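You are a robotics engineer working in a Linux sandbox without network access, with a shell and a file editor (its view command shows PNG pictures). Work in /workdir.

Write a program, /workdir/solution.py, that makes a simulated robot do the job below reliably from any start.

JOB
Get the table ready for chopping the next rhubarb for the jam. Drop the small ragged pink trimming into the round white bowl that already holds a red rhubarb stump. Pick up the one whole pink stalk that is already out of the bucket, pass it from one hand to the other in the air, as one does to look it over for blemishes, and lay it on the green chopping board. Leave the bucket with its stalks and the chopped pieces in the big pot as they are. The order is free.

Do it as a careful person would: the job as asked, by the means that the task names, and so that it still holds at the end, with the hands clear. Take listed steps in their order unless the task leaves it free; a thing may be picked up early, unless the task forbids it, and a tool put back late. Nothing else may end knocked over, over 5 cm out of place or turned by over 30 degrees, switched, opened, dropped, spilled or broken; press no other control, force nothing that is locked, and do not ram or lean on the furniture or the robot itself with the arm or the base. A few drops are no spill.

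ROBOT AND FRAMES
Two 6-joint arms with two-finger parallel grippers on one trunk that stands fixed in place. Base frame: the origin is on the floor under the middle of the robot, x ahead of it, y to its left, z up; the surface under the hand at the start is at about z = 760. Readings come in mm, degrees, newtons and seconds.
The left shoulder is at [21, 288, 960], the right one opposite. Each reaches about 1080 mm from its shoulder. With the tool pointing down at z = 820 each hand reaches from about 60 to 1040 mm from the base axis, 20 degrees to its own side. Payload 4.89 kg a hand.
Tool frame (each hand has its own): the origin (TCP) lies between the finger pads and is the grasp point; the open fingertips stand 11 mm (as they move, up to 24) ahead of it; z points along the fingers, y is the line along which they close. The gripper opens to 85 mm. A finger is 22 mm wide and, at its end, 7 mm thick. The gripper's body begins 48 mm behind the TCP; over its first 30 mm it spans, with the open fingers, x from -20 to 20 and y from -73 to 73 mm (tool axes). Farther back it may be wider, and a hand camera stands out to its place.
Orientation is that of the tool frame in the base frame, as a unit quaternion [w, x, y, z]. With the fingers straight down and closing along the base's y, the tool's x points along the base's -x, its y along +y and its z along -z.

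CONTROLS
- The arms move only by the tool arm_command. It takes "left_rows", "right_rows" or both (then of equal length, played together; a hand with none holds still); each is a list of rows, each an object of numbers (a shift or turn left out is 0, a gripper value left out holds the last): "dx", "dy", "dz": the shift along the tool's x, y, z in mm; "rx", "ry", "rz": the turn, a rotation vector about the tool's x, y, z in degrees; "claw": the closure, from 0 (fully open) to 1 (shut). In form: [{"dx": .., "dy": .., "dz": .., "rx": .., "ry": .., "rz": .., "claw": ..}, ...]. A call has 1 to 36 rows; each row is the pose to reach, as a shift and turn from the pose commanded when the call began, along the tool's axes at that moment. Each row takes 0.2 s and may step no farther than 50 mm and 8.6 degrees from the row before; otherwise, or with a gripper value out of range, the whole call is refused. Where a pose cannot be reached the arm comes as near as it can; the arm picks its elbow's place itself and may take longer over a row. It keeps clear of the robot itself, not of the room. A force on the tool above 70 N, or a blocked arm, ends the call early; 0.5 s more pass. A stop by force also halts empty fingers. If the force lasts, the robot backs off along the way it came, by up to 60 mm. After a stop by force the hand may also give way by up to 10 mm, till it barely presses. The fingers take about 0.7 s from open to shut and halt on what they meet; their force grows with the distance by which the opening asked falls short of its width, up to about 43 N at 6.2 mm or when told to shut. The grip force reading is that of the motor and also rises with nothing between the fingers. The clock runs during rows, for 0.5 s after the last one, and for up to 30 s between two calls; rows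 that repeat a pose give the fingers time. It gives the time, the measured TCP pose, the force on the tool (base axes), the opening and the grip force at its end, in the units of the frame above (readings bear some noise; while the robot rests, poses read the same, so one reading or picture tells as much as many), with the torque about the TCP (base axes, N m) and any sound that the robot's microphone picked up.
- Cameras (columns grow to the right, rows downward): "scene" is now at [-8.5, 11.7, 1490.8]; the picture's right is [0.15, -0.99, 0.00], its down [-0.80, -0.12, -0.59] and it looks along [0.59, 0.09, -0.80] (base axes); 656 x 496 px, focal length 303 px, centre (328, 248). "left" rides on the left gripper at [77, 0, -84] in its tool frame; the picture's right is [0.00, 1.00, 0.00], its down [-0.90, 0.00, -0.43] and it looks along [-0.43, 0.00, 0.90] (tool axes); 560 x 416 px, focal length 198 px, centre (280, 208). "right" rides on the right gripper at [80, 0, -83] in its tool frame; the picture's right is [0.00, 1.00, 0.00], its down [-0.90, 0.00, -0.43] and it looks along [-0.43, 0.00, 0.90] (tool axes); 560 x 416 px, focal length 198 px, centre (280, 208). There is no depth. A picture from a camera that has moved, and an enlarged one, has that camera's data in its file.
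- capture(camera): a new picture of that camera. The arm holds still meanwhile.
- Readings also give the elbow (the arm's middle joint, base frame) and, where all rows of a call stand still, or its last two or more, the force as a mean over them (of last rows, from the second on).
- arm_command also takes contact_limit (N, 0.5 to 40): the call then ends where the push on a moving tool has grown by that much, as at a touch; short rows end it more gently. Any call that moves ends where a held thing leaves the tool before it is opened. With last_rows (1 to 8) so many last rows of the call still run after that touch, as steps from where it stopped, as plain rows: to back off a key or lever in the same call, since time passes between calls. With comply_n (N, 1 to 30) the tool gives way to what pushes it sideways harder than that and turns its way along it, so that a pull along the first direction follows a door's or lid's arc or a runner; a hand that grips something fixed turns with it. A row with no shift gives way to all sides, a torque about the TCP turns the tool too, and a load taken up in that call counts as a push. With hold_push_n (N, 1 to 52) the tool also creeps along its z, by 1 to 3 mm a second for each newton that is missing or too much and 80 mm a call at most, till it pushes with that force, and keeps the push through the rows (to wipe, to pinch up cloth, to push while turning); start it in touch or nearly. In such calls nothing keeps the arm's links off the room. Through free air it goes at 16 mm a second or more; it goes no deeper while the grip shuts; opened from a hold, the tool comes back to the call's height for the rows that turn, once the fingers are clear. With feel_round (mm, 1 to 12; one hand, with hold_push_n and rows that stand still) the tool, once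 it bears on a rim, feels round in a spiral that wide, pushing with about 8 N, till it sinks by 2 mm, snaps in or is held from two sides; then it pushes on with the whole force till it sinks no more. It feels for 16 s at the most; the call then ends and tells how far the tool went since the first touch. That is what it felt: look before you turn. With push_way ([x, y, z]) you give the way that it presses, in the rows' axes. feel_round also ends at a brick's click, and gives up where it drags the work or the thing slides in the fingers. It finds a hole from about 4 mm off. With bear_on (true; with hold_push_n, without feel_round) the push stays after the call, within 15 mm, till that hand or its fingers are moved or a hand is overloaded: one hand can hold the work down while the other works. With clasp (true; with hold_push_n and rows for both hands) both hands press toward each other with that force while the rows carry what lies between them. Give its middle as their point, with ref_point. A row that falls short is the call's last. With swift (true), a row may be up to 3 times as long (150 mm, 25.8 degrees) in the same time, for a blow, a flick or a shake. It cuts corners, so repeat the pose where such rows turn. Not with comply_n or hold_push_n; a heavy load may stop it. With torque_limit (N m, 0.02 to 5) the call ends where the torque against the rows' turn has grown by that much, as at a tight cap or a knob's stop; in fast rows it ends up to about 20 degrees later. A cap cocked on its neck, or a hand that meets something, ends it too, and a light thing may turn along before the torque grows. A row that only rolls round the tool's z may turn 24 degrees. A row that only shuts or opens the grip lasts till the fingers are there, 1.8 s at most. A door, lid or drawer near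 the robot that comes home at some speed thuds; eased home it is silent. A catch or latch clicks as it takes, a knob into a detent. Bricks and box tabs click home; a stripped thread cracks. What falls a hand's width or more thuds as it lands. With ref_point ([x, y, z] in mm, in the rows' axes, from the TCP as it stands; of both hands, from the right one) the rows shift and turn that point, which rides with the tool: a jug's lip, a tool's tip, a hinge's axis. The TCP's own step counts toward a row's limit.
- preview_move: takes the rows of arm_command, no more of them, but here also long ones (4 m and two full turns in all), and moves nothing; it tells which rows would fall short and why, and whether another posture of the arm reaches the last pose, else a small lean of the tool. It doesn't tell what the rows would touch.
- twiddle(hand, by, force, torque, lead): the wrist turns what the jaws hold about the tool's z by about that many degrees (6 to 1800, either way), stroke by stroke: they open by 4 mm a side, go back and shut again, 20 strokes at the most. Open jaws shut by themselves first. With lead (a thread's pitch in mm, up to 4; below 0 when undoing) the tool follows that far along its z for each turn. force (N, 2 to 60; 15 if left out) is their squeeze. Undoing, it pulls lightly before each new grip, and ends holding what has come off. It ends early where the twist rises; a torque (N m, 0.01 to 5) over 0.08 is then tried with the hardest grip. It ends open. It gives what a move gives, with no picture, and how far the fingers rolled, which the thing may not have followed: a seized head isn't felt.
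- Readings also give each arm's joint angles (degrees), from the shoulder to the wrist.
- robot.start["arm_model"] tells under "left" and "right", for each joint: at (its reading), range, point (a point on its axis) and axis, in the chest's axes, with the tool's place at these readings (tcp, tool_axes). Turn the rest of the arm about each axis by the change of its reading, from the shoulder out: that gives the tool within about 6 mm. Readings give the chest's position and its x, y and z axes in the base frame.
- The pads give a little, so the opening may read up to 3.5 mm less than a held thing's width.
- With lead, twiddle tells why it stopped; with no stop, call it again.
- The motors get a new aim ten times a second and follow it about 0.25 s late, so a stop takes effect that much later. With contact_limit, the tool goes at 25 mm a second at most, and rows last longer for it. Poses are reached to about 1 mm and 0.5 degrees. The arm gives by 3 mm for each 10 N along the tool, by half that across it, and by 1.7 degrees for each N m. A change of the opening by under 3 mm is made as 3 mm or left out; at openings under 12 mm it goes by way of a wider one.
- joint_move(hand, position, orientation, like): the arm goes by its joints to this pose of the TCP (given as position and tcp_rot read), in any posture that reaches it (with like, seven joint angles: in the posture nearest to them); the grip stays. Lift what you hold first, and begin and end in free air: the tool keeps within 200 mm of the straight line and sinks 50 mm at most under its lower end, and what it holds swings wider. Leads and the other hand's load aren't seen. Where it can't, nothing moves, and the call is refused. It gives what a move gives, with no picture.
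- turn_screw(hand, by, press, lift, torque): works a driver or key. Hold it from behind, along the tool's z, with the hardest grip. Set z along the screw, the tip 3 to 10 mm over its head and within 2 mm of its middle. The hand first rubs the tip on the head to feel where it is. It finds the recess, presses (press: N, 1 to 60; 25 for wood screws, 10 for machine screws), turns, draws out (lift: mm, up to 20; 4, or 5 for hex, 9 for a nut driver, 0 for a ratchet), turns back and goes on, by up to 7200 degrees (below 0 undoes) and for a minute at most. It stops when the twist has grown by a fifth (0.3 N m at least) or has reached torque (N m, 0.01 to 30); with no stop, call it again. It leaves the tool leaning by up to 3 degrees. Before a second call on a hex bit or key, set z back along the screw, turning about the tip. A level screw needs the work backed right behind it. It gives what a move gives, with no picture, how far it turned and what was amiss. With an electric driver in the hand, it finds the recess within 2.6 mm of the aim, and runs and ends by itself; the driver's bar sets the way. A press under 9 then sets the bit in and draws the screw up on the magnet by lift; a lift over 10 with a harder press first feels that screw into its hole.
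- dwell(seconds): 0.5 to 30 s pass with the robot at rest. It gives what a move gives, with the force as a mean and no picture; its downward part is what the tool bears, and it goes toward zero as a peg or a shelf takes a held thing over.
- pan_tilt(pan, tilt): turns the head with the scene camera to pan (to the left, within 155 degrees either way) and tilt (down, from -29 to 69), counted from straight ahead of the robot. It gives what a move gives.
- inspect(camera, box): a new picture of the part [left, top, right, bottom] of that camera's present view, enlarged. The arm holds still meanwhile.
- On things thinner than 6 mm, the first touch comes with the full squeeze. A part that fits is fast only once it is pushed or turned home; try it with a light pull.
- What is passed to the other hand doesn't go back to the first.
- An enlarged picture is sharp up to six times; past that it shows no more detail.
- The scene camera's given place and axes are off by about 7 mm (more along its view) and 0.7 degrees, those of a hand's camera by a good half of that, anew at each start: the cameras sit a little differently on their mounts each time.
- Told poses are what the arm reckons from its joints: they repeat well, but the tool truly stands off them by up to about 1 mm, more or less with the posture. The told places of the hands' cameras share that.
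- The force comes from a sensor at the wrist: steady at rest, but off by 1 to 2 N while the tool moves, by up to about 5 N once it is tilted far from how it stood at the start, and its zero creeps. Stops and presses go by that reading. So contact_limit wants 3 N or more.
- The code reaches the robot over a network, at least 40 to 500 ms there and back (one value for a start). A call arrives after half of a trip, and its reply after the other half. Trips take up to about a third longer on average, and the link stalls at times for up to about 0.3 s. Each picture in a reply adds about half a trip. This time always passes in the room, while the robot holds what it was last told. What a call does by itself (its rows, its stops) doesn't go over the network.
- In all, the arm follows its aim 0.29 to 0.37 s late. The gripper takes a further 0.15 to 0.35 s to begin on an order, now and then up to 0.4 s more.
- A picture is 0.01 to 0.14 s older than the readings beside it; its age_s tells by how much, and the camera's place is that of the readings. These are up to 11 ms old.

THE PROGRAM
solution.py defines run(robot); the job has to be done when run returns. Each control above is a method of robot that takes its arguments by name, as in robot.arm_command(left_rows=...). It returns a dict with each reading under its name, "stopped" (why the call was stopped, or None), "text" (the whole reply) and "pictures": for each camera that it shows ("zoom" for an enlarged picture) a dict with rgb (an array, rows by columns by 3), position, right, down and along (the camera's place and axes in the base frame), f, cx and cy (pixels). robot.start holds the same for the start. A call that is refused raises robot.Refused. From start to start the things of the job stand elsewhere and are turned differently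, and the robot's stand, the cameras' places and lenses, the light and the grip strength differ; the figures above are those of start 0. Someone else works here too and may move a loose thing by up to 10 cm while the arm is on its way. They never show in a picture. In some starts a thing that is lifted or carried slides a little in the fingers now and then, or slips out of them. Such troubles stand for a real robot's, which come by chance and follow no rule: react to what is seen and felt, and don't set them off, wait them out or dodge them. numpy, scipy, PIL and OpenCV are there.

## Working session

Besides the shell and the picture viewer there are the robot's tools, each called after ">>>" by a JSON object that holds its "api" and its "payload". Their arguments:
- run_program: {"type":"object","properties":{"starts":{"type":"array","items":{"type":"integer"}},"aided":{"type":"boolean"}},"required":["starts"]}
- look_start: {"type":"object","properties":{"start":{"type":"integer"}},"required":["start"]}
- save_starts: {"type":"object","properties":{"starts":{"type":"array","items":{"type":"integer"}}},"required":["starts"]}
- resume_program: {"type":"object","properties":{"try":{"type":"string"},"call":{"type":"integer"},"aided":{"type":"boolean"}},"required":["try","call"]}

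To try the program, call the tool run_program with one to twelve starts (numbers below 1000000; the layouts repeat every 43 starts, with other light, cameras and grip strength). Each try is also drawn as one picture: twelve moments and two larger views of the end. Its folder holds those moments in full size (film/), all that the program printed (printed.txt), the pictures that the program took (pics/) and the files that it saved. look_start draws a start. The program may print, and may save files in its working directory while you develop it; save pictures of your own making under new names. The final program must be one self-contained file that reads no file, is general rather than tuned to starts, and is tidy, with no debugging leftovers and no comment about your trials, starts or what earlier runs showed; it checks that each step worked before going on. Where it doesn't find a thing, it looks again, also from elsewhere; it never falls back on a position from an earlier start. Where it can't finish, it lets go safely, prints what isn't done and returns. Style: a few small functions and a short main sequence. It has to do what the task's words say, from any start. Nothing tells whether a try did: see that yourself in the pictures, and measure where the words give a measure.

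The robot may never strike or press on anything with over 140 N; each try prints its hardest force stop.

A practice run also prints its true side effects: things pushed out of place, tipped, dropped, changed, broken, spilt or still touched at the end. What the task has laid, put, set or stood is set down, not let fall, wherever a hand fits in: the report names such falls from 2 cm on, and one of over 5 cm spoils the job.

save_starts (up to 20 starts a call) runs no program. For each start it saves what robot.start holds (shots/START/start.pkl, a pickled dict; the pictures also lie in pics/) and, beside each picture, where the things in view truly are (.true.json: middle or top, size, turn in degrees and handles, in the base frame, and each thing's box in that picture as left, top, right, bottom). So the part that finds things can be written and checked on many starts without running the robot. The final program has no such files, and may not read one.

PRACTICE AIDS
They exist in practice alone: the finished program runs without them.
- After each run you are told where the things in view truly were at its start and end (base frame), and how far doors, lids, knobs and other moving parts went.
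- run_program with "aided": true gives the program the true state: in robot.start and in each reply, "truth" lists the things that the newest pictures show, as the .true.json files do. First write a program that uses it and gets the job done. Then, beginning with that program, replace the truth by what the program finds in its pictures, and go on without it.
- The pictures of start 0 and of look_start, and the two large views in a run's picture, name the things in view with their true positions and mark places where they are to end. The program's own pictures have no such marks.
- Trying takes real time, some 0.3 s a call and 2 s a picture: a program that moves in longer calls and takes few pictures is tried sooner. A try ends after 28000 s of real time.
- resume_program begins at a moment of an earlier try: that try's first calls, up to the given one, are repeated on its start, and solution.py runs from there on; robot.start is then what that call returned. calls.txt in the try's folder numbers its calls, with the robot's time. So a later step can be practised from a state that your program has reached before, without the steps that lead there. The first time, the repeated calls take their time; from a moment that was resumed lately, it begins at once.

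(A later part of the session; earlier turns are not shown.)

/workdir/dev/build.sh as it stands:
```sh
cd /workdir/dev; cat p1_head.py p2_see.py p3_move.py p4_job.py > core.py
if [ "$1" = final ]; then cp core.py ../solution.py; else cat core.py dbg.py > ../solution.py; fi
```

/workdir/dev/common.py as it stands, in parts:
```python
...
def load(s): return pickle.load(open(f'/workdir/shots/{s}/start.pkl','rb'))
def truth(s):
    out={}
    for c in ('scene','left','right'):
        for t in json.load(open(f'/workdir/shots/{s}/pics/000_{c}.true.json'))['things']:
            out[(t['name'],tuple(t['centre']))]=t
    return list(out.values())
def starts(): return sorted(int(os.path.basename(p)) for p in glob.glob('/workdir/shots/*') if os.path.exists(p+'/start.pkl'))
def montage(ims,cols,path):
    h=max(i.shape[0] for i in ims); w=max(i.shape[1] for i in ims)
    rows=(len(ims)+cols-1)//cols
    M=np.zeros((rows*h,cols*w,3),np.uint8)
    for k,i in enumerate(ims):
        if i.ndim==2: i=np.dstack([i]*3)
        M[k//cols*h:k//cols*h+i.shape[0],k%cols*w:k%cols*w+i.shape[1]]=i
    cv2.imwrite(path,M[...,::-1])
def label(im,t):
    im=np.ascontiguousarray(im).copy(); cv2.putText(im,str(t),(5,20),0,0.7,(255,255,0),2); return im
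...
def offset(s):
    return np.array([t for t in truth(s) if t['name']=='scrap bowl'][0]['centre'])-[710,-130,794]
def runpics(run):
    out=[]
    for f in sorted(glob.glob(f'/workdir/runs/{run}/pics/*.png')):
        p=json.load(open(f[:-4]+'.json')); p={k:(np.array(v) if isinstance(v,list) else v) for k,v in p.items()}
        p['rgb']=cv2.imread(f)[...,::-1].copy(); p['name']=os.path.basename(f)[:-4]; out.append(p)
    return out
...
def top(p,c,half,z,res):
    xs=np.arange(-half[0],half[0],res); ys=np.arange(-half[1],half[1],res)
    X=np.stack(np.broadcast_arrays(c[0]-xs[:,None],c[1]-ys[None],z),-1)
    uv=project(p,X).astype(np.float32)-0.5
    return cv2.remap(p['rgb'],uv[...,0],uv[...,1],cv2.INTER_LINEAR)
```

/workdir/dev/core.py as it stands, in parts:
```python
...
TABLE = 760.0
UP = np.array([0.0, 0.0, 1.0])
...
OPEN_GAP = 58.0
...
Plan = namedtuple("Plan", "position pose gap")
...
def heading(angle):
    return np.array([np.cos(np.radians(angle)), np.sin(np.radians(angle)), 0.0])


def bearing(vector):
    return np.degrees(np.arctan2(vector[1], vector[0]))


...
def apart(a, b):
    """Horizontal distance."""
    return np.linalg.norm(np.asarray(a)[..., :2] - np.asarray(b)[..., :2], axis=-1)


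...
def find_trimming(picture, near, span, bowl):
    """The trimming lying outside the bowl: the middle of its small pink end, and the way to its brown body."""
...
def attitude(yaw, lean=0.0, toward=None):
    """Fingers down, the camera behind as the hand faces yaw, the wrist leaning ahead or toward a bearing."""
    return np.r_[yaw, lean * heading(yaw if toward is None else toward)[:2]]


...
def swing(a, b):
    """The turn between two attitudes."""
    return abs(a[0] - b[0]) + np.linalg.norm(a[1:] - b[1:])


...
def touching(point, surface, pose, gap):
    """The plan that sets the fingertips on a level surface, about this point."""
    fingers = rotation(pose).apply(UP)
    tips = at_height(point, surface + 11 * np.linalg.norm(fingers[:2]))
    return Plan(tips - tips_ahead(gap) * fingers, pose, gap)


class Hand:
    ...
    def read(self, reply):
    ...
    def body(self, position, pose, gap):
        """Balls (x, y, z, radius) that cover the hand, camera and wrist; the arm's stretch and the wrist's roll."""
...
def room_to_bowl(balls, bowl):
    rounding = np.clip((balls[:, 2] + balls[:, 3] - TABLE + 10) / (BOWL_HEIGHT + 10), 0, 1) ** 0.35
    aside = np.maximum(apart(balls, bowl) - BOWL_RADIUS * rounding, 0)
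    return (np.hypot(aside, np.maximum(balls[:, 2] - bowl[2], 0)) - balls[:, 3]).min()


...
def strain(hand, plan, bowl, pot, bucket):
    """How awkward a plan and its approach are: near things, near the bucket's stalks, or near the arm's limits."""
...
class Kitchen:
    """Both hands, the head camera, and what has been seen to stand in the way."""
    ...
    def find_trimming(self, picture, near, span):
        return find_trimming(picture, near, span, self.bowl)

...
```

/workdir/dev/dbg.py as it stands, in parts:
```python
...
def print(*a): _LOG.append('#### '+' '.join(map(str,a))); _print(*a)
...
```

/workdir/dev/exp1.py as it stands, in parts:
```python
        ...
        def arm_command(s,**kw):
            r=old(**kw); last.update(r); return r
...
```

View /workdir/runs/021_start1033/film.png

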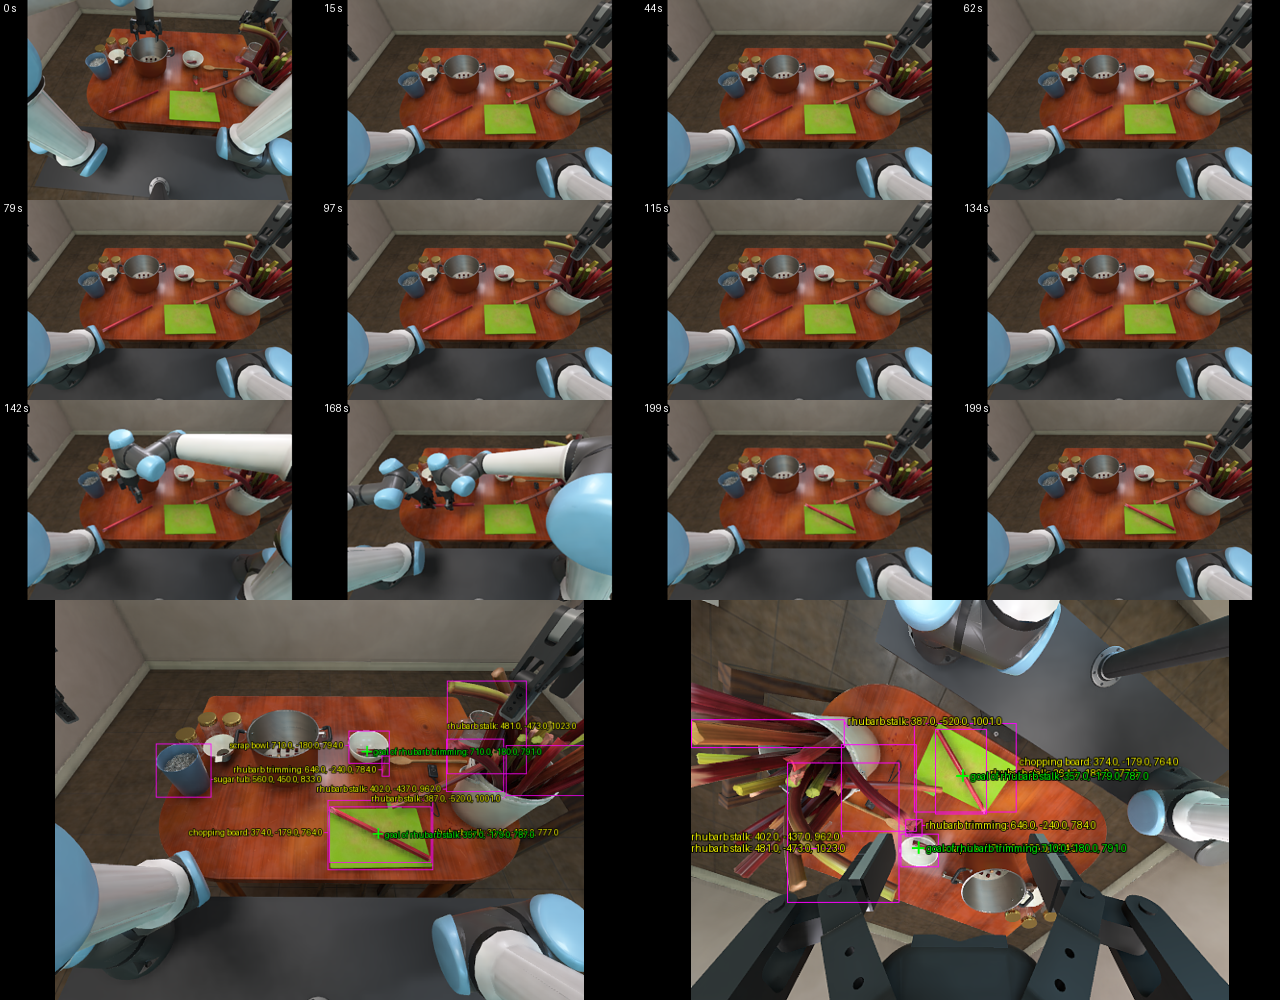

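```bash
cd /workdir/dev && python - <<'E'
from common import *
exec(open('core.py').read())
P={p['name']:p for p in runpics('021_start1033')}
ims=[label(P[n]['rgb'],n) for n in ('017_left','019_left','037_left','039_left')]
for n in ('013_scene','033_scene'):
    ims.append(label(top(P[n],[600,-200],(139,186),768,0.667),n))
montage(ims,2,'/workdir/v/a.png')
bowl=np.array([710,-180,828])
for n in ('013_scene','033_scene'): print(n,find_trimming(P[n],[600,0],(950,1600),bowl))
for n in ('017_left','019_left','037_left','039_left'): print(n,P[n]['position'],find_trimming(P[n],[600,-220],(340,340),bowl))
E
```

```text
013_scene Thing(centre=array([ 543.22974392, -204.0782107 ,  768.        ]), axis=array([0.99862953, 0.05233596, 0.        ]))
033_scene Thing(centre=array([ 645.81451526, -242.08155401,  768.        ]), axis=array([ 0.91354546, -0.40673664,  0.        ]))
017_left [ 639.1 -200.   962.6] Thing(centre=array([ 549.67247243, -202.33566785,  768.        ]), axis=array([1., 0., 0.]))
019_left [ 641.1 -197.7  903. ] Thing(centre=array([ 548.81754622, -203.01711647,  768.        ]), axis=array([0.99862953, 0.05233596, 0.        ]))
037_left [ 642.3 -191.3  983.3] None
039_left [ 616.6 -160.1 1052.7] None
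```

View /workdir/v/a.png

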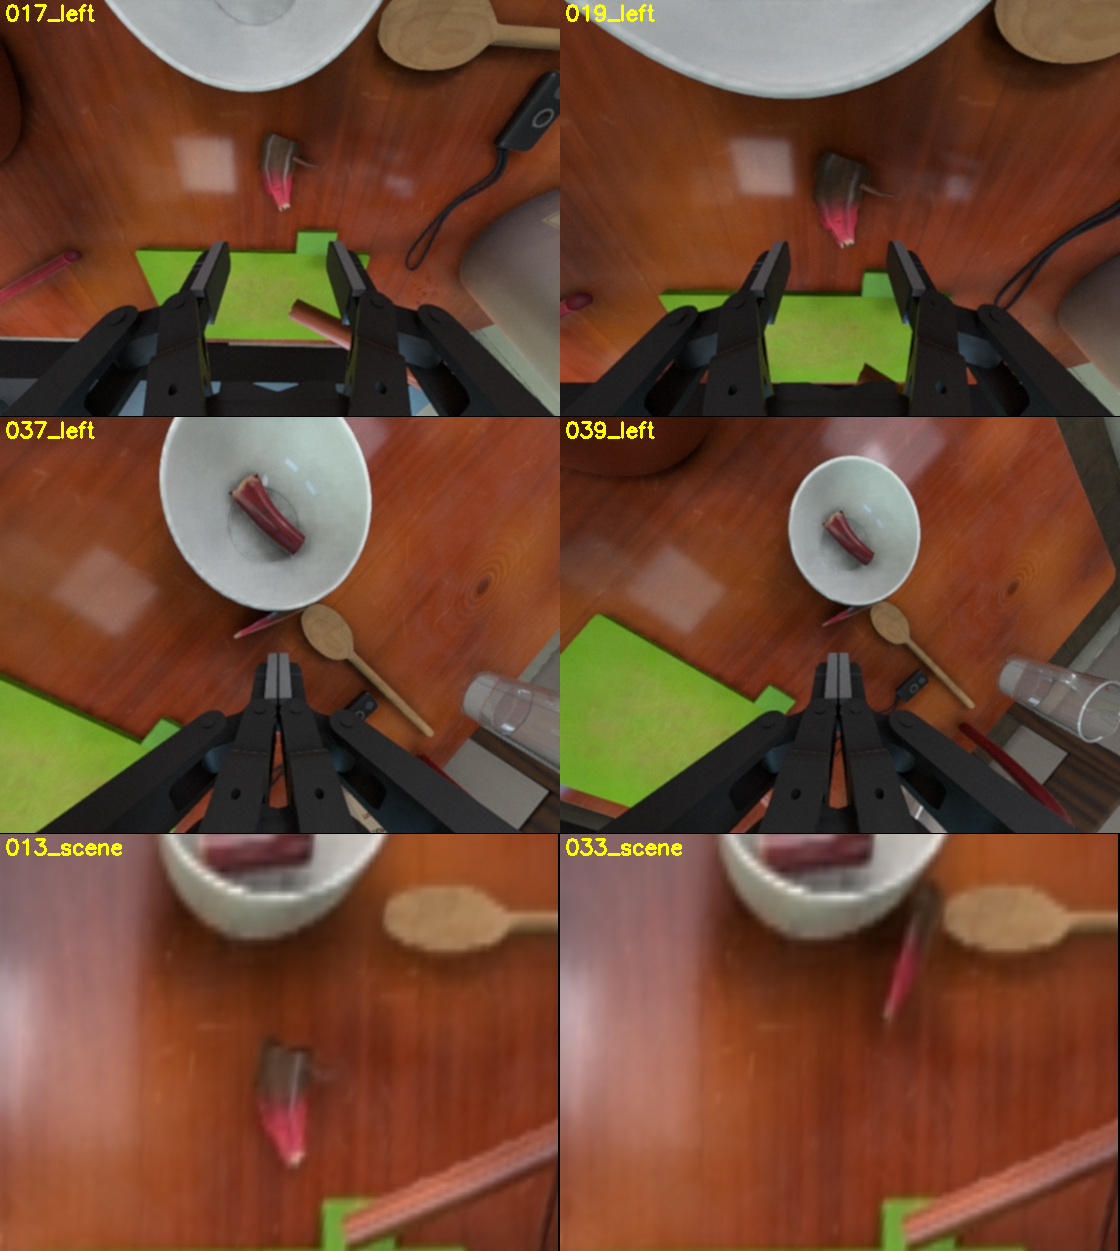

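```bash
cd /workdir/dev && python - <<'E'
from common import *
exec(open('core.py').read())
ims=[]
for r,bowl in (('021_start1015',[710,-180,828]),('021_start1036',[760,-130,828])):
    for p in runpics(r):
        if p['name'].endswith('left') and 0<int(p['name'][:3]) and p['position'][2]<925:
            t=find_trimming(p,np.array(bowl)-[130,0,0],(340,340),np.array(bowl))
            print(r,p['name'],p['position'],None if t is None else (t.centre.round(),round(bearing(t.axis))))
            ims.append(label(p['rgb'][60:330,130:430],r[-4:]+' '+p['name'][:3]))
montage(ims,4,'/workdir/v/a.png')
E
bash build.sh
```

```text
021_start1015 028_left [ 637.2 -209.8  916.8] (array([ 577., -199.,  768.]), 111)
021_start1015 050_left [ 520.5 -102.7  894.9] (array([ 579., -183.,  768.]), 114)
021_start1036 026_left [ 705.8 -155.5  908.9] (array([ 628., -149.,  768.]), 90)
021_start1036 053_left [ 701.8 -144.5  910.5] (array([ 624., -144.,  768.]), 90)
021_start1036 101_left [ 700.  -147.5  909.4] (array([ 621., -147.,  768.]), 87)
021_start1036 121_left [651.  -74.7 909.2] (array([ 614., -143.,  768.]), 75)
```

View /workdir/v/a.png

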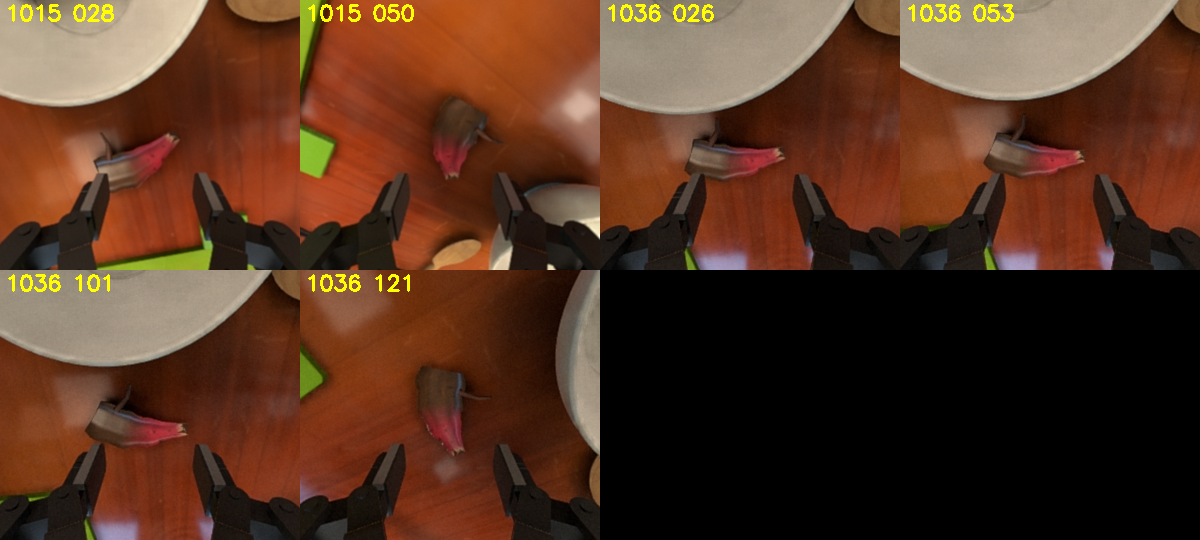

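```bash
cd /workdir/dev && python - <<'E'
from common import *
exec(open('core.py').read())
ims=[]
for r,bowl,near in (('021_start1015',[710,-180,828],[581,-195,768]),('021_start1036',[760,-130,828],[630,-145,768])):
    for p in runpics(r):
        k=int(p['name'][:3])
        if 0<k<(52 if '1015' in r else 122) and (p['name'].endswith('left') or p['name'][:3] in('013','014','015')):
            head=p['name'].endswith('scene')
            t=find_trimming(p,[600,0],(950,1600),np.array(bowl)) if head else find_trimming(p,np.array(near),(340,340),np.array(bowl))
            print(r,p['name'],p['position'],None if t is None else (t.centre.round(),round(bearing(t.axis))))
            if not head and p['position'][2]>925 and len(ims)<8: ims.append(label(top(p,near,(90,100),768,0.667),r[-4:]+' '+p['name'][:3]))
montage(ims,4,'/workdir/v/a.png')
E
```

```text
021_start1015 013_scene [-9.3000e+00  1.0000e-01  1.4888e+03] (array([ 574., -193.,  768.]), 99)
021_start1015 014_scene [-9.3000e+00  1.0000e-01  1.4888e+03] (array([ 574., -193.,  768.]), 102)
021_start1015 015_scene [-9.3000e+00  1.0000e-01  1.4888e+03] (array([ 574., -193.,  768.]), 102)
021_start1015 019_left [521.2 -75.2 944.6] (array([ 575., -195.,  768.]), 105)
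021_start1015 025_left [ 646.9 -183.7  983.5] (array([ 577., -197.,  768.]), 168)
021_start1015 028_left [ 637.2 -209.8  916.8] (array([ 577., -199.,  768.]), 111)
021_start1015 047_left [519.1 -90.8 954.3] (array([ 581., -185.,  768.]), 117)
021_start1015 050_left [ 520.5 -102.7  894.9] (array([ 579., -183.,  768.]), 114)
021_start1036 013_scene [-9.200e+00  1.000e-01  1.489e+03] (array([ 624., -143.,  768.]), 78)
021_start1036 014_scene [-9.200e+00  1.000e-01  1.489e+03] (array([ 623., -143.,  768.]), 78)
021_start1036 018_left [656.8 -73.3 969.7] (array([ 626., -146.,  768.]), 84)
021_start1036 024_left [ 714.5 -114.1  980.9] (array([ 628., -148.,  768.]), 162)
021_start1036 026_left [ 705.8 -155.5  908.9] (array([ 628., -149.,  768.]), 90)
021_start1036 045_left [658.9 -71.5 969.4] (array([ 622., -141.,  768.]), 81)
021_start1036 051_left [ 710.9 -109.9  980.6] (array([ 624., -141.,  768.]), 165)
021_start1036 053_left [ 701.8 -144.5  910.5] (array([ 624., -144.,  768.]), 90)
021_start1036 072_left [669.3 -62.6 963.6] (array([ 620., -145.,  768.]), 78)
021_start1036 077_left [ 731.1 -104.9  974.3] (array([ 622., -145.,  768.]), 162)
021_start1036 082_left [ 699.8 -152.2  969.2] (array([ 621., -145.,  768.]), 81)
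021_start1036 087_left [ 731.2 -105.   972.6] (array([ 622., -145.,  768.]), 162)
021_start1036 092_left [ 699.4 -149.2  969.4] (array([ 621., -146.,  768.]), 78)
021_start1036 096_left [ 730.4 -105.3  973.4] (array([ 621., -146.,  768.]), 162)
021_start1036 101_left [ 700.  -147.5  909.4] (array([ 621., -147.,  768.]), 87)
021_start1036 118_left [659.6 -41.  954.1] (array([ 615., -144.,  768.]), 75)
021_start1036 121_left [651.  -74.7 909.2] (array([ 614., -143.,  768.]), 75)
```

View /workdir/v/a.png

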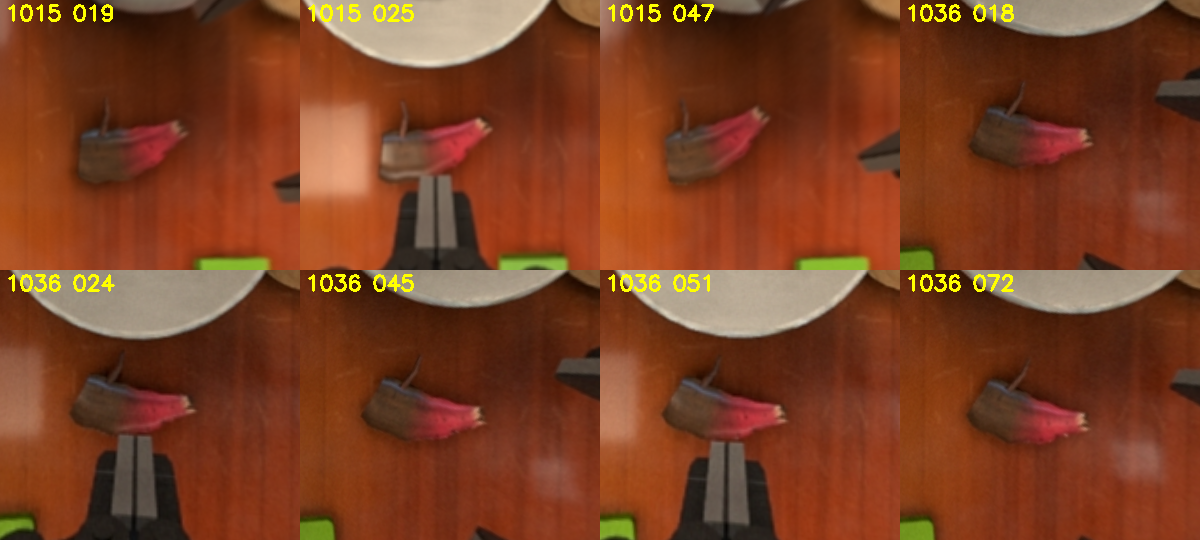

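```bash
cd /workdir && cat > solution.py <<'E'
import numpy as np
def run(robot):
    def tell(r):
        T=r.get('truth') or []; T=T['things'] if isinstance(T,dict) else T
        print([t for t in T if 'trimming' in t['name']])
    s=robot.start; print({k:s[k] for k in s if k.startswith('left')})
    tell(robot.capture(camera='left'))
    robot.inspect(camera='left',box=[180,130,380,300])
    r=robot.dwell(seconds=2); print(r['left_finger_gap'],r['left_finger_force'],r['left_ft_force'])
    for k in range(6):
        r=robot.arm_command(left_rows=[{'dz':-7},{'dz':-15}]); print(r['left_position'],r['left_finger_gap'],r['left_finger_force'],r['stopped'])
        tell(robot.capture(camera='left'))
E
```

```text
(no output)
```

>>> {"api": "resume_program", "payload": {"try": "021_start1033", "call": 21, "aided": true}}

```text
start 1033: the program ran to its end; ended at 42 s after 15 calls; force stops 0; side effects: none; picture: runs/022_start1033/film.png
truly, at the start (base frame, mm): rhubarb trimming middle [561.0, -213.0, 765.0], turned 90.0 degrees; scrap bowl middle [710.0, -180.0, 794.0], turned 90.0 degrees; rhubarb stalk middle [358.0, 192.0, 769.0], turned 122.0 degrees; chopping board middle [374.0, -179.0, 764.0], turned 91.0 degrees; rhubarb stalk middle [540.0, -520.0, 988.0], turned 88.0 degrees; rhubarb stalk middle [481.0, -473.0, 1023.0], turned 97.0 degrees; rhubarb stalk middle [527.0, -498.0, 959.0], turned -9.0 degrees; rhubarb stalk middle [496.0, -452.0, 959.0], turned 40.0 degrees; rhubarb stalk middle [565.0, -534.0, 933.0], turned -31.0 degrees; rhubarb stalk middle [539.0, -479.0, 907.0], turned 7.0 degrees; rhubarb stalk middle [518.0, -507.0, 897.0], turned 1.0 degrees; rhubarb stalk middle [497.0, -515.0, 913.0], turned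 -7.0 degrees; rhubarb stalk middle [565.0, -540.0, 874.0], turned -22.0 degrees; bucket handle middle [542.0, -529.0, 885.0], turned to -0.0 degrees (shut 0.0, open 251.0); rhubarb stalk middle [471.0, -523.0, 934.0], turned 119.0 degrees; rhubarb stalk middle [508.0, -547.0, 914.0], turned -66.0 degrees
truly, at the end (base frame, mm): rhubarb trimming middle [668.0, -239.0, 765.0], turned -74.0 degrees; scrap bowl middle [710.0, -180.0, 794.0], turned 90.0 degrees; rhubarb stalk middle [358.0, 192.0, 769.0], turned 122.0 degrees; chopping board middle [374.0, -179.0, 764.0], turned 91.0 degrees; rhubarb stump middle [719.0, -178.0, 783.0], turned 90.0 degrees; wrist strap middle [519.0, -403.0, 762.0]; shutter button middle [628.0, -423.0, 772.0], slid to -0.0 (shut 0.0, open 2.0); wooden spoon middle [678.0, -418.0, 768.0], turned 90.0 degrees; camera remote middle [630.0, -423.0, 766.0], turned 82.0 degrees; rhubarb stalk middle [461.0, -439.0, 902.0], turned 95.0 degrees; rhubarb stalk middle [496.0, -452.0, 959.0], turned 40.0 degrees; rhubarb stalk middle [539.0, -479.0, 907.0], turned 7.0 degrees; rhubarb stalk middle [402.0, -437.0, 962.0], turned 91.0 degrees; rhubarb stalk middle [527.0, -498.0, 959.0], turned -9.0 degrees; rhubarb stalk middle [427.0, -486.0, 901.0], turned 58.0 degrees; rhubarb stalk middle [497.0, -515.0, 913.0], turned -7.0 degrees
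truly, parts that move: bucket handle turns from 0 (shut) to 251 (open) degrees: -0 at the start, -0 to -0 on the way, -0 at the end; shutter button slides from 0 (shut) to 2 (open) mm: -0 at the start, -0 to -0 on the way, -0 at the end
{'left_position': [551.0, -202.8, 784.7], 'left_tcp_rot': [0.004, 0.999, 0.025, -0.043], 'left_ft_force': [0.1, 0.7, 2.3], 'left_mean force': [0.16, 0.23, 1.1], 'left_wrist_torque': [0.06, 0.04, 0.0], 'left_finger_gap': 28.4, 'left_finger_force': 29.1, 'left_joint angles': [40.9, 54.0, 0.0, 63.0, 113.6, 86.4, -136.3], 'left_elbow': [314.8, 188.9, 1210.1], "left joints allow a turn about the tool's z of": [30.0, -310.0]}
[{'name': 'rhubarb trimming', 'centre': [561.0, -213.0, 765.0], 'size': [59.0, 87.0, 11.0], 'yaw': 88.0, 'tilt': 3, 'foot_top_z': [758.0, 773.0]}]
28.4 28.5 [0.1, 0.5, 2.5]
[552.0, -202.9, 798.3] 28.4 28.8 None
[{'name': 'rhubarb trimming', 'centre': [562.0, -213.0, 779.0], 'size': [59.0, 87.0, 11.0], 'yaw': 88.0, 'tilt': 3, 'foot_top_z': [772.0, 786.0]}]
[552.9, -203.1, 813.7] 28.4 29.1 None
[{'name': 'rhubarb trimming', 'centre': [563.0, -213.0, 794.0], 'size': [59.0, 87.0, 11.0], 'yaw': 88.0, 'tilt': 3, 'foot_top_z': [787.0, 802.0]}]
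[554.2, -202.4, 828.8] 28.4 28.5 None
[{'name': 'rhubarb trimming', 'centre': [565.0, -212.0, 809.0], 'size': [59.0, 87.0, 11.0], 'yaw': 88.0, 'tilt': 3, 'foot_top_z': [802.0, 817.0]}]
[556.4, -202.6, 842.8] 28.4 28.1 None
[{'name': 'rhubarb trimming', 'centre': [567.0, -212.0, 824.0], 'size': [59.0, 87.0, 11.0], 'yaw': 88.0, 'tilt': 3, 'foot_top_z': [816.0, 831.0]}]
[557.4, -202.3, 858.4] 0.0 23.2 stopped in row 2 (left hand): the held thing left the tool; the commanded pose is now the measured one
[{'name': 'rhubarb trimming', 'centre': [680.0, -258.0, 776.0], 'size': [59.0, 87.0, 11.0], 'yaw': -69.0, 'tilt': 8, 'foot_top_z': [763.0, 788.0]}]
[558.2, -202.2, 873.1] 0.0 23.4 None
[{'name': 'rhubarb trimming', 'centre': [668.0, -239.0, 765.0], 'size': [59.0, 87.0, 11.0], 'yaw': -74.0, 'tilt': 3, 'foot_top_z': [758.0, 772.0]}]
```

```bash
cd /workdir && cat > solution.py <<'E'
import numpy as np
def run(robot):
    def tell(r):
        T=r.get('truth') or []; T=T['things'] if isinstance(T,dict) else T
        return [(t['centre'],t['yaw'],t['tilt']) for t in T if 'trimming' in t['name']]
    for step in (0,5,5,5,5,5,5,5):
        robot.arm_command(left_rows=[{'claw':0.0}])
        if step: robot.arm_command(left_rows=[{'dx':step/2},{'dx':step}])
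        r=robot.arm_command(left_rows=[{'claw':1.0}])
        print(r['left_position'],r['left_finger_gap'],r['left_finger_force'],r['left_ft_force'],tell(robot.capture(camera='left')))
E
```

```text
(no output)
```

>>> {"api": "resume_program", "payload": {"try": "021_start1033", "call": 20, "aided": true}}

```text
start 1033: the program ran to its end; ended at 68 s after 31 calls; force stops 0; side effects: trimming is still touched; picture: runs/023_start1033/film.png
truly, at the start (base frame, mm): rhubarb trimming middle [561.0, -213.0, 765.0], turned 90.0 degrees; scrap bowl middle [710.0, -180.0, 794.0], turned 90.0 degrees; rhubarb stalk middle [358.0, 192.0, 769.0], turned 122.0 degrees; chopping board middle [374.0, -179.0, 764.0], turned 91.0 degrees; rhubarb stalk middle [540.0, -520.0, 988.0], turned 88.0 degrees; rhubarb stalk middle [481.0, -473.0, 1023.0], turned 97.0 degrees; rhubarb stalk middle [527.0, -498.0, 959.0], turned -9.0 degrees; rhubarb stalk middle [496.0, -452.0, 959.0], turned 40.0 degrees; rhubarb stalk middle [565.0, -534.0, 933.0], turned -31.0 degrees; rhubarb stalk middle [539.0, -479.0, 907.0], turned 7.0 degrees; rhubarb stalk middle [518.0, -507.0, 897.0], turned 1.0 degrees; rhubarb stalk middle [497.0, -515.0, 913.0], turned -7.0 degrees; rhubarb stalk middle [565.0, -540.0, 874.0], turned -22.0 degrees; bucket handle middle [542.0, -529.0, 885.0], turned to -0.0 degrees (shut 0.0, open 251.0); rhubarb stalk middle [471.0, -523.0, 934.0], turned 119.0 degrees; rhubarb stalk middle [508.0, -547.0, 914.0], turned -66.0 degrees
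truly, at the end (base frame, mm): rhubarb trimming middle [552.0, -213.0, 765.0], turned 96.0 degrees; scrap bowl middle [710.0, -180.0, 794.0], turned 90.0 degrees; rhubarb stalk middle [358.0, 192.0, 769.0], turned 122.0 degrees; chopping board middle [374.0, -179.0, 764.0], turned 91.0 degrees; rhubarb stump middle [719.0, -178.0, 783.0], turned 90.0 degrees; wrist strap middle [519.0, -403.0, 762.0]; wooden spoon middle [680.0, -418.0, 768.0], turned 90.0 degrees; camera remote middle [630.0, -423.0, 766.0], turned 82.0 degrees; rhubarb stalk middle [461.0, -439.0, 902.0], turned 95.0 degrees; rhubarb stalk middle [539.0, -479.0, 907.0], turned 7.0 degrees; rhubarb stalk middle [496.0, -452.0, 959.0], turned 40.0 degrees; stock pot middle [663.0, 124.0, 840.0], turned 94.0 degrees; rhubarb stalk middle [427.0, -486.0, 901.0], turned 58.0 degrees; bucket handle middle [542.0, -529.0, 885.0], turned to -0.0 degrees (shut 0.0, open 251.0); rhubarb stalk middle [497.0, -515.0, 913.0], turned -7.0 degrees; rhubarb stalk middle [527.0, -498.0, 959.0], turned -9.0 degrees
truly, parts that move: bucket handle turns from 0 (shut) to 251 (open) degrees: -0 at the start, -0 to -0 on the way, -0 at the end; shutter button slides from 0 (shut) to 2 (open) mm: -0 at the start, -0 to -0 on the way, -0 at the end
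[551.0, -203.1, 784.6] 28.4 28.8 [0.0, -0.3, 2.4] [([561.0, -213.0, 765.0], 88.0, 3)]
[555.6, -203.0, 784.5] 31.3 28.5 [1.2, 0.5, 2.6] [([561.0, -213.0, 765.0], 88.0, 2)]
[560.8, -202.4, 784.2] 34.6 28.9 [-0.6, 0.3, 4.0] [([561.0, -213.0, 765.0], 89.0, 3)]
[565.9, -202.5, 782.8] 56.9 28.3 [-0.2, -0.1, 2.4] [([560.0, -202.0, 765.0], 90.0, 3)]
[570.1, -201.5, 782.0] 56.9 28.8 [-0.2, -0.2, -0.4] [([560.0, -202.0, 765.0], 90.0, 2)]
[575.3, -201.7, 781.7] 56.9 28.5 [0.1, -0.8, -0.3] [([560.0, -202.0, 765.0], 90.0, 3)]
[580.4, -201.7, 781.8] 56.9 28.5 [0.1, -0.4, 2.5] [([559.0, -203.0, 765.0], 90.0, 3)]
[586.0, -201.1, 784.0] 36.4 28.7 [0.6, 1.9, 7.0] [([552.0, -213.0, 765.0], 96.0, 2)]
```

```bash
cd /workdir && cat > solution.py <<'E'
import numpy as np
def run(robot):
    def tell(r):
        T=r.get('truth') or []; T=T['things'] if isinstance(T,dict) else T
        return [(t['centre'],t['yaw'],t['tilt']) for t in T if 'trimming' in t['name']]
    for step in (39,4,4,4,4,-12):
        robot.arm_command(left_rows=[{'claw':0.0}])
        if step: robot.arm_command(left_rows=[{'dx':step/2},{'dx':step}])
        r=robot.arm_command(left_rows=[{'claw':1.0}])
        print(r['left_position'],r['left_finger_gap'],r['left_finger_force'],r['left_ft_force'],tell(robot.capture(camera='left')))
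    for k in range(8):
        r=robot.arm_command(left_rows=[{'dz':-7},{'dz':-15}])
        print(r['left_position'],r['left_finger_gap'],r['stopped'],tell(robot.capture(camera='left')))
E
```

```text
(no output)
```

>>> {"api": "resume_program", "payload": {"try": "021_start1033", "call": 20, "aided": true}}

```text
start 1033: the program ran to its end; ended at 71 s after 40 calls; force stops 0; side effects: trimming is still touched; picture: runs/024_start1033/film.png
truly, at the start (base frame, mm): rhubarb trimming middle [561.0, -213.0, 765.0], turned 90.0 degrees; scrap bowl middle [710.0, -180.0, 794.0], turned 90.0 degrees; rhubarb stalk middle [358.0, 192.0, 769.0], turned 122.0 degrees; chopping board middle [374.0, -179.0, 764.0], turned 91.0 degrees; rhubarb stalk middle [540.0, -520.0, 988.0], turned 88.0 degrees; rhubarb stalk middle [481.0, -473.0, 1023.0], turned 97.0 degrees; rhubarb stalk middle [527.0, -498.0, 959.0], turned -9.0 degrees; rhubarb stalk middle [496.0, -452.0, 959.0], turned 40.0 degrees; rhubarb stalk middle [565.0, -534.0, 933.0], turned -31.0 degrees; rhubarb stalk middle [539.0, -479.0, 907.0], turned 7.0 degrees; rhubarb stalk middle [518.0, -507.0, 897.0], turned 1.0 degrees; rhubarb stalk middle [497.0, -515.0, 913.0], turned -7.0 degrees; rhubarb stalk middle [565.0, -540.0, 874.0], turned -22.0 degrees; bucket handle middle [542.0, -529.0, 885.0], turned to -0.0 degrees (shut 0.0, open 251.0); rhubarb stalk middle [471.0, -523.0, 934.0], turned 119.0 degrees; rhubarb stalk middle [508.0, -547.0, 914.0], turned -66.0 degrees
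truly, at the end (base frame, mm): rhubarb trimming middle [553.0, -217.0, 884.0], turned 62.0 degrees; scrap bowl middle [710.0, -180.0, 794.0], turned 90.0 degrees; rhubarb stalk middle [358.0, 192.0, 769.0], turned 122.0 degrees; chopping board middle [374.0, -179.0, 764.0], turned 91.0 degrees; rhubarb stump middle [719.0, -178.0, 783.0], turned 90.0 degrees; wooden spoon middle [680.0, -418.0, 768.0], turned 90.0 degrees; shutter button middle [628.0, -423.0, 772.0], slid to -0.0 (shut 0.0, open 2.0); wrist strap middle [519.0, -403.0, 762.0]; camera remote middle [630.0, -423.0, 766.0], turned 82.0 degrees; rhubarb stalk middle [496.0, -452.0, 959.0], turned 40.0 degrees; rhubarb stalk middle [539.0, -479.0, 907.0], turned 7.0 degrees; rhubarb stalk middle [461.0, -439.0, 902.0], turned 95.0 degrees; rhubarb stalk middle [527.0, -498.0, 959.0], turned -9.0 degrees; rhubarb stalk middle [402.0, -437.0, 962.0], turned 91.0 degrees; rhubarb stalk middle [481.0, -473.0, 1023.0], turned 97.0 degrees; rhubarb stalk middle [497.0, -515.0, 913.0], turned -7.0 degrees
truly, parts that move: bucket handle turns from 0 (shut) to 251 (open) degrees: -0 at the start, -0 to -0 on the way, -0 at the end; shutter button slides from 0 (shut) to 2 (open) mm: -0 at the start, -0 to -0 on the way, -0 at the end
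[590.2, -200.4, 784.0] 37.1 28.1 [1.3, 0.4, 7.7] [([558.0, -210.0, 765.0], 90.0, 2)]
[594.3, -200.8, 783.8] 36.4 27.7 [0.8, 0.7, 7.7] [([558.0, -210.0, 765.0], 91.0, 3)]
[598.0, -200.0, 784.1] 35.6 28.8 [-1.7, 2.1, 8.3] [([557.0, -210.0, 766.0], 92.0, 4)]
[602.2, -199.6, 784.1] 34.6 28.2 [-0.4, 3.7, 9.2] [([558.0, -210.0, 765.0], 93.0, 3)]
[606.0, -199.7, 784.6] 0.0 21.0 [-0.6, 3.6, 11.2] [([545.0, -212.0, 765.0], 77.0, 3)]
[594.5, -200.8, 786.1] 9.7 28.9 [1.1, 1.3, 12.2] [([547.0, -221.0, 778.0], 87.0, 23)]
[595.2, -201.0, 796.3] 4.0 None [([548.0, -225.0, 784.0], 77.0, 53)]
[596.3, -200.3, 809.6] 2.9 None [([545.0, -218.0, 794.0], 63.0, 61)]
[597.4, -200.1, 824.5] 2.9 None [([546.0, -218.0, 809.0], 63.0, 61)]
[599.1, -200.0, 839.4] 2.9 None [([548.0, -218.0, 824.0], 63.0, 61)]
[600.2, -199.9, 854.2] 2.9 None [([549.0, -218.0, 839.0], 62.0, 61)]
[601.0, -199.7, 869.5] 2.9 None [([550.0, -218.0, 854.0], 62.0, 61)]
[603.0, -199.8, 884.2] 2.9 None [([552.0, -218.0, 868.0], 62.0, 62)]
[604.1, -199.3, 899.1] 2.9 None [([553.0, -217.0, 884.0], 62.0, 62)]
```

```bash
cd /workdir && cat > dev/creep.py <<'E'
import sys,re,glob,numpy as np
n=0
for f in sorted(glob.glob('/workdir/runs/01[2-8]_*/log.txt')+glob.glob('/workdir/runs/02*_*/log.txt')):
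    seq=[];on=False
    for l in open(f):
        m=re.match(r'(\d+) t([\d.]+) left \[(.*?)\] q\[(.*?)\] gap ([\d.]+)',l)
        if 'done: the trimming' in l: break
        if m:
            g=float(m[5]); z=float(m[3].split()[2])
            if not on and 2<g<45 and z<800: on=True
            if on and g>45: break
            if on: seq.append((g,z))
    n+=1
    if seq and max(g for g,z in seq)-min(g for g,z in seq)>0.25: print(f.split('/')[-2],' '.join(f'{g}@{z:.0f}' for g,z in seq))
print(n)
E
python dev/creep.py
```

```text
012_start31 25.2@785 25.2@874 25.2@920 24.8@920 24.8@905 24.8@829
013_start44 26.8@784 26.4@872 26.4@920 26.4@920 26.4@905 26.4@831
013_start52 27.2@785 27.2@872 27.2@920 27.2@920 27.2@905 3.6@831
013_start55 26.6@784 26.6@873 26.6@919 26.6@920 26.6@905 26.3@831
013_start56 26.9@784 26.9@873 26.5@919 26.5@921 26.5@905 26.5@832
013_start66 26.5@786 26.5@873 26.5@920 26.0@920 26.0@905 26.0@832
013_start69 27.9@785 27.9@873 27.9@920 27.9@920 27.5@905 27.5@830
017_start115 25.6@784 25.6@872 25.6@920 25.6@920 25.6@905 25.2@833
017_start131 25.8@785 25.8@874 25.8@920 25.5@920 25.5@905 25.5@833
017_start265 27.2@785 26.8@873 26.8@920 26.8@920 26.8@905 26.8@829
017_start70 27.5@784 27.5@873 27.5@920 27.2@920 27.2@905 27.2@833
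018_start201 25.2@784 25.2@873 25.2@920 25.2@919 25.2@906 24.8@831
018_start21 26.4@784 26.4@873 26.4@920 26.4@920 26.4@906 26.1@827
018_start258 29.2@784 28.5@873 28.5@920 28.5@920 28.5@905 28.5@832
018_start301 32.0@784 32.0@872 32.0@920 31.2@919 31.2@906 31.2@832
018_start329 28.4@784 28.4@872 28.4@920 28.0@920 28.0@906 26.0@829
020_start18 26.5@784 26.5@873 26.5@920 26.5@921 26.5@989 25.3@990 25.3@990 24.8@920 24.8@905 24.8@833
020_start20 29.7@785 27.1@873 27.1@920 27.1@921 27.1@905 27.1@827
68
```

```bash
cd /workdir && cat > solution.py <<'E'
import numpy as np
def run(robot):
    def tell(r):
        T=r.get('truth') or []; T=T['things'] if isinstance(T,dict) else T
        return [(t['centre'],t['yaw'],t['tilt']) for t in T if 'trimming' in t['name']]
    robot.arm_command(left_rows=[{'claw':0.0}])
    robot.arm_command(left_rows=[{'dx':11},{'dx':22,'dz':2.5}])
    r=robot.arm_command(left_rows=[{'claw':1.0}])
    print(r['left_position'],r['left_finger_gap'],r['left_ft_force'],tell(robot.capture(camera='left')))
    for k in range(7):
        r=robot.arm_command(left_rows=[{'dz':-7},{'dz':-15}])
        print(r['left_position'],r['left_finger_gap'],r['stopped'],tell(robot.capture(camera='left')))
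    robot.inspect(camera='left',box=[180,130,380,300])
    for k in range(6):
        r=robot.arm_command(left_rows=[{'dy':(-1)**k*d} for d in range(5,80,5)])
        print(r['left_position'],r['left_finger_gap'],r['stopped'],tell(robot.capture(camera='left')))
E
```

```text
(no output)
```

>>> {"api": "resume_program", "payload": {"try": "021_start1033", "call": 21, "aided": true}}

```text
start 1033: the program ran to its end; ended at 68 s after 31 calls; force stops 0; side effects: trimming is still touched; picture: runs/025_start1033/film.png
truly, at the start (base frame, mm): rhubarb trimming middle [561.0, -213.0, 765.0], turned 90.0 degrees; scrap bowl middle [710.0, -180.0, 794.0], turned 90.0 degrees; rhubarb stalk middle [358.0, 192.0, 769.0], turned 122.0 degrees; chopping board middle [374.0, -179.0, 764.0], turned 91.0 degrees; rhubarb stalk middle [540.0, -520.0, 988.0], turned 88.0 degrees; rhubarb stalk middle [481.0, -473.0, 1023.0], turned 97.0 degrees; rhubarb stalk middle [527.0, -498.0, 959.0], turned -9.0 degrees; rhubarb stalk middle [496.0, -452.0, 959.0], turned 40.0 degrees; rhubarb stalk middle [565.0, -534.0, 933.0], turned -31.0 degrees; rhubarb stalk middle [539.0, -479.0, 907.0], turned 7.0 degrees; rhubarb stalk middle [518.0, -507.0, 897.0], turned 1.0 degrees; rhubarb stalk middle [497.0, -515.0, 913.0], turned -7.0 degrees; rhubarb stalk middle [565.0, -540.0, 874.0], turned -22.0 degrees; bucket handle middle [542.0, -529.0, 885.0], turned to -0.0 degrees (shut 0.0, open 251.0); rhubarb stalk middle [471.0, -523.0, 934.0], turned 119.0 degrees; rhubarb stalk middle [508.0, -547.0, 914.0], turned -66.0 degrees
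truly, at the end (base frame, mm): rhubarb trimming middle [572.0, -203.0, 870.0], turned 96.0 degrees; scrap bowl middle [710.0, -180.0, 794.0], turned 90.0 degrees; rhubarb stalk middle [358.0, 192.0, 769.0], turned 122.0 degrees; chopping board middle [374.0, -179.0, 764.0], turned 91.0 degrees; rhubarb stump middle [719.0, -178.0, 783.0], turned 90.0 degrees; wrist strap middle [519.0, -403.0, 762.0]; wooden spoon middle [680.0, -418.0, 768.0], turned 90.0 degrees; shutter button middle [628.0, -423.0, 772.0], slid to -0.0 (shut 0.0, open 2.0); camera remote middle [630.0, -423.0, 766.0], turned 82.0 degrees; rhubarb stalk middle [496.0, -452.0, 959.0], turned 40.0 degrees; rhubarb stalk middle [461.0, -439.0, 902.0], turned 95.0 degrees; rhubarb stalk middle [539.0, -479.0, 907.0], turned 7.0 degrees; rhubarb stalk middle [402.0, -437.0, 962.0], turned 91.0 degrees; rhubarb stalk middle [527.0, -498.0, 959.0], turned -9.0 degrees; rhubarb stalk middle [427.0, -486.0, 901.0], turned 58.0 degrees; rhubarb stalk middle [497.0, -515.0, 913.0], turned -7.0 degrees
truly, parts that move: bucket handle turns from 0 (shut) to 251 (open) degrees: -0 at the start, -0 to -0 on the way, -0 at the end; shutter button slides from 0 (shut) to 2 (open) mm: -0 at the start, -0 to -0 on the way, -0 at the end
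[571.8, -201.4, 780.9] 56.9 [-0.6, 0.2, 5.1] [([561.0, -201.0, 765.0], 89.0, 3)]
[574.1, -201.3, 793.8] 56.9 None [([563.0, -201.0, 778.0], 89.0, 3)]
[575.0, -201.3, 809.1] 56.9 None [([564.0, -201.0, 793.0], 89.0, 3)]
[576.2, -201.4, 823.8] 56.9 None [([565.0, -201.0, 808.0], 89.0, 3)]
[577.3, -201.3, 839.0] 56.9 None [([566.0, -201.0, 824.0], 89.0, 3)]
[579.4, -201.0, 853.9] 56.9 None [([568.0, -201.0, 838.0], 89.0, 3)]
[580.5, -201.0, 868.8] 56.9 None [([569.0, -201.0, 853.0], 89.0, 3)]
[581.6, -201.2, 883.6] 56.9 None [([570.0, -201.0, 868.0], 89.0, 3)]
[585.0, -275.2, 883.8] 56.9 None [([574.0, -275.0, 869.0], 89.0, 3)]
[581.4, -200.5, 883.9] 56.9 None [([570.0, -201.0, 869.0], 89.0, 3)]
[585.7, -275.3, 883.4] 55.1 None [([576.0, -277.0, 871.0], 96.0, 12)]
[581.3, -200.8, 884.1] 55.1 None [([572.0, -203.0, 871.0], 96.0, 12)]
[585.1, -275.4, 883.4] 55.1 None [([576.0, -277.0, 870.0], 96.0, 12)]
[581.5, -200.4, 884.1] 55.1 None [([572.0, -203.0, 871.0], 96.0, 12)]
```

```bash
cd /workdir/dev && cat > room.py <<'E'
from common import *
exec(open('core.py').read())
class R: pass
seen=set()
for s in starts():
    if s%43 in seen: continue
    seen.add(s%43)
    st=load(s); o=offset(s); T=[t for t in truth(s) if t['name']=='rhubarb trimming']
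    if not T: continue
    r=R(); r.start=st; k=Kitchen(r); k.bowl=o+[710,-130,828]; k.pot=o+[663,174,920]; k.bucket=o+[445,-505,980]
    k.left.attitude=attitude(-45)
    ax=heading(T[0]['yaw']-88); tip=np.array(T[0]['centre'])-19*ax+10*np.cross(UP,ax)
    out=[]
    for wide,skews in ((0,(0,-12,12)),(1,(0,-6,6))):
        opts=[]
        for h,skew,lean in product(range(-2,3),skews,range(-10,30,5)):
            pose=attitude(bearing(ax)+180*h+skew,lean,bearing(ax)+skew)
            c=0.02*skew**2+0.01*(lean-3)**2+0.4*max(0,-lean)+0.015*swing(pose,k.left.attitude)
            p=touching(tip,TABLE,pose,OPEN_GAP); q=Plan(p.position+26*ax+2*UP,pose,85)
            c+=max(strain(k.left,p,k.bowl,k.pot,k.bucket),strain(k.left,q,k.bowl,k.pot,k.bucket) if wide else 0)
            opts.append((round(c,1),skew,lean,round(room_to_bowl(k.left.body(*q)[0],k.bowl))))
        out.append(min(opts))
    if out[1][0]>5: print(s%43,round(apart(tip,k.bowl)),round((bearing(ax)-bearing(k.bowl-tip)+180)%360-180),*out)
print(len(seen))
E
python room.py; cd ..; cat > solution.py <<'E'
import numpy as np
def run(robot):
    def tell(r):
        T=r.get('truth') or []; T=T['things'] if isinstance(T,dict) else T
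        return [(t['centre'],t['yaw'],t['tilt']) for t in T if 'trimming' in t['name']]
    robot.arm_command(left_rows=[{'claw':0.0}])
    r=robot.arm_command(left_rows=[{'dx':11},{'dx':22,'dz':-6}])
    for k in range(5):
        z=r['left_position'][2]
        r=robot.arm_command(left_rows=[{'claw':1.0}])
        print(z,r['left_position'],r['left_finger_gap'],r['left_ft_force'],tell(robot.capture(camera='left')))
        if r['left_finger_gap']>50: break
        robot.arm_command(left_rows=[{'claw':0.0}])
        r=robot.arm_command(left_rows=[{'dz':1},{'dz':2}])
    robot.inspect(camera='left',box=[180,130,380,300])
E
```

```text
1 170 -6 (np.float64(7.7), 0, 5, 18) (np.float64(7.5), 6, 5, 18)
3 140 -91 (np.float64(16.8), -12, 15, 11) (np.float64(29.3), -6, 15, 5)
4 141 72 (np.float64(15.7), -12, 0, -8) (np.float64(84.8), -6, -10, -8)
6 170 -6 (np.float64(7.9), 0, 5, 18) (np.float64(7.7), 6, 5, 18)
7 165 -62 (np.float64(1.7), 0, 10, 6) (np.float64(5.6), 6, 0, 15)
8 170 -6 (np.float64(9.2), 0, 0, 24) (np.float64(13.8), 0, -5, 32)
9 133 -78 (np.float64(23.3), 12, -10, -13) (np.float64(97.6), 0, 5, -13)
10 170 -6 (np.float64(7.7), 0, 5, 18) (np.float64(7.5), 6, 5, 18)
11 170 -6 (np.float64(7.7), 0, 5, 18) (np.float64(7.5), 6, 5, 18)
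13 146 -83 (np.float64(12.7), 12, -10, 0) (np.float64(37.1), -6, 10, 0)
15 170 -6 (np.float64(7.7), 0, 5, 18) (np.float64(7.5), 6, 5, 18)
16 170 -6 (np.float64(8.1), 0, 5, 18) (np.float64(7.8), 6, 5, 18)
20 170 -6 (np.float64(7.7), 0, 5, 18) (np.float64(7.5), 6, 5, 18)
22 170 -6 (np.float64(7.9), 0, 5, 18) (np.float64(7.7), 6, 5, 18)
23 156 61 (np.float64(7.4), -12, 15, 1) (np.float64(28.3), -6, 0, 6)
25 170 -6 (np.float64(7.9), 0, 5, 18) (np.float64(7.7), 6, 5, 18)
26 137 93 (np.float64(15.9), 12, 15, 10) (np.float64(24.7), 6, 15, 5)
27 134 98 (np.float64(13.4), 12, 15, 14) (np.float64(31.0), 6, 15, 8)
28 170 -6 (np.float64(7.7), 0, 5, 18) (np.float64(7.5), 6, 5, 18)
31 157 76 (np.float64(2.0), 0, 5, 4) (np.float64(17.0), -6, 0, 6)
32
```

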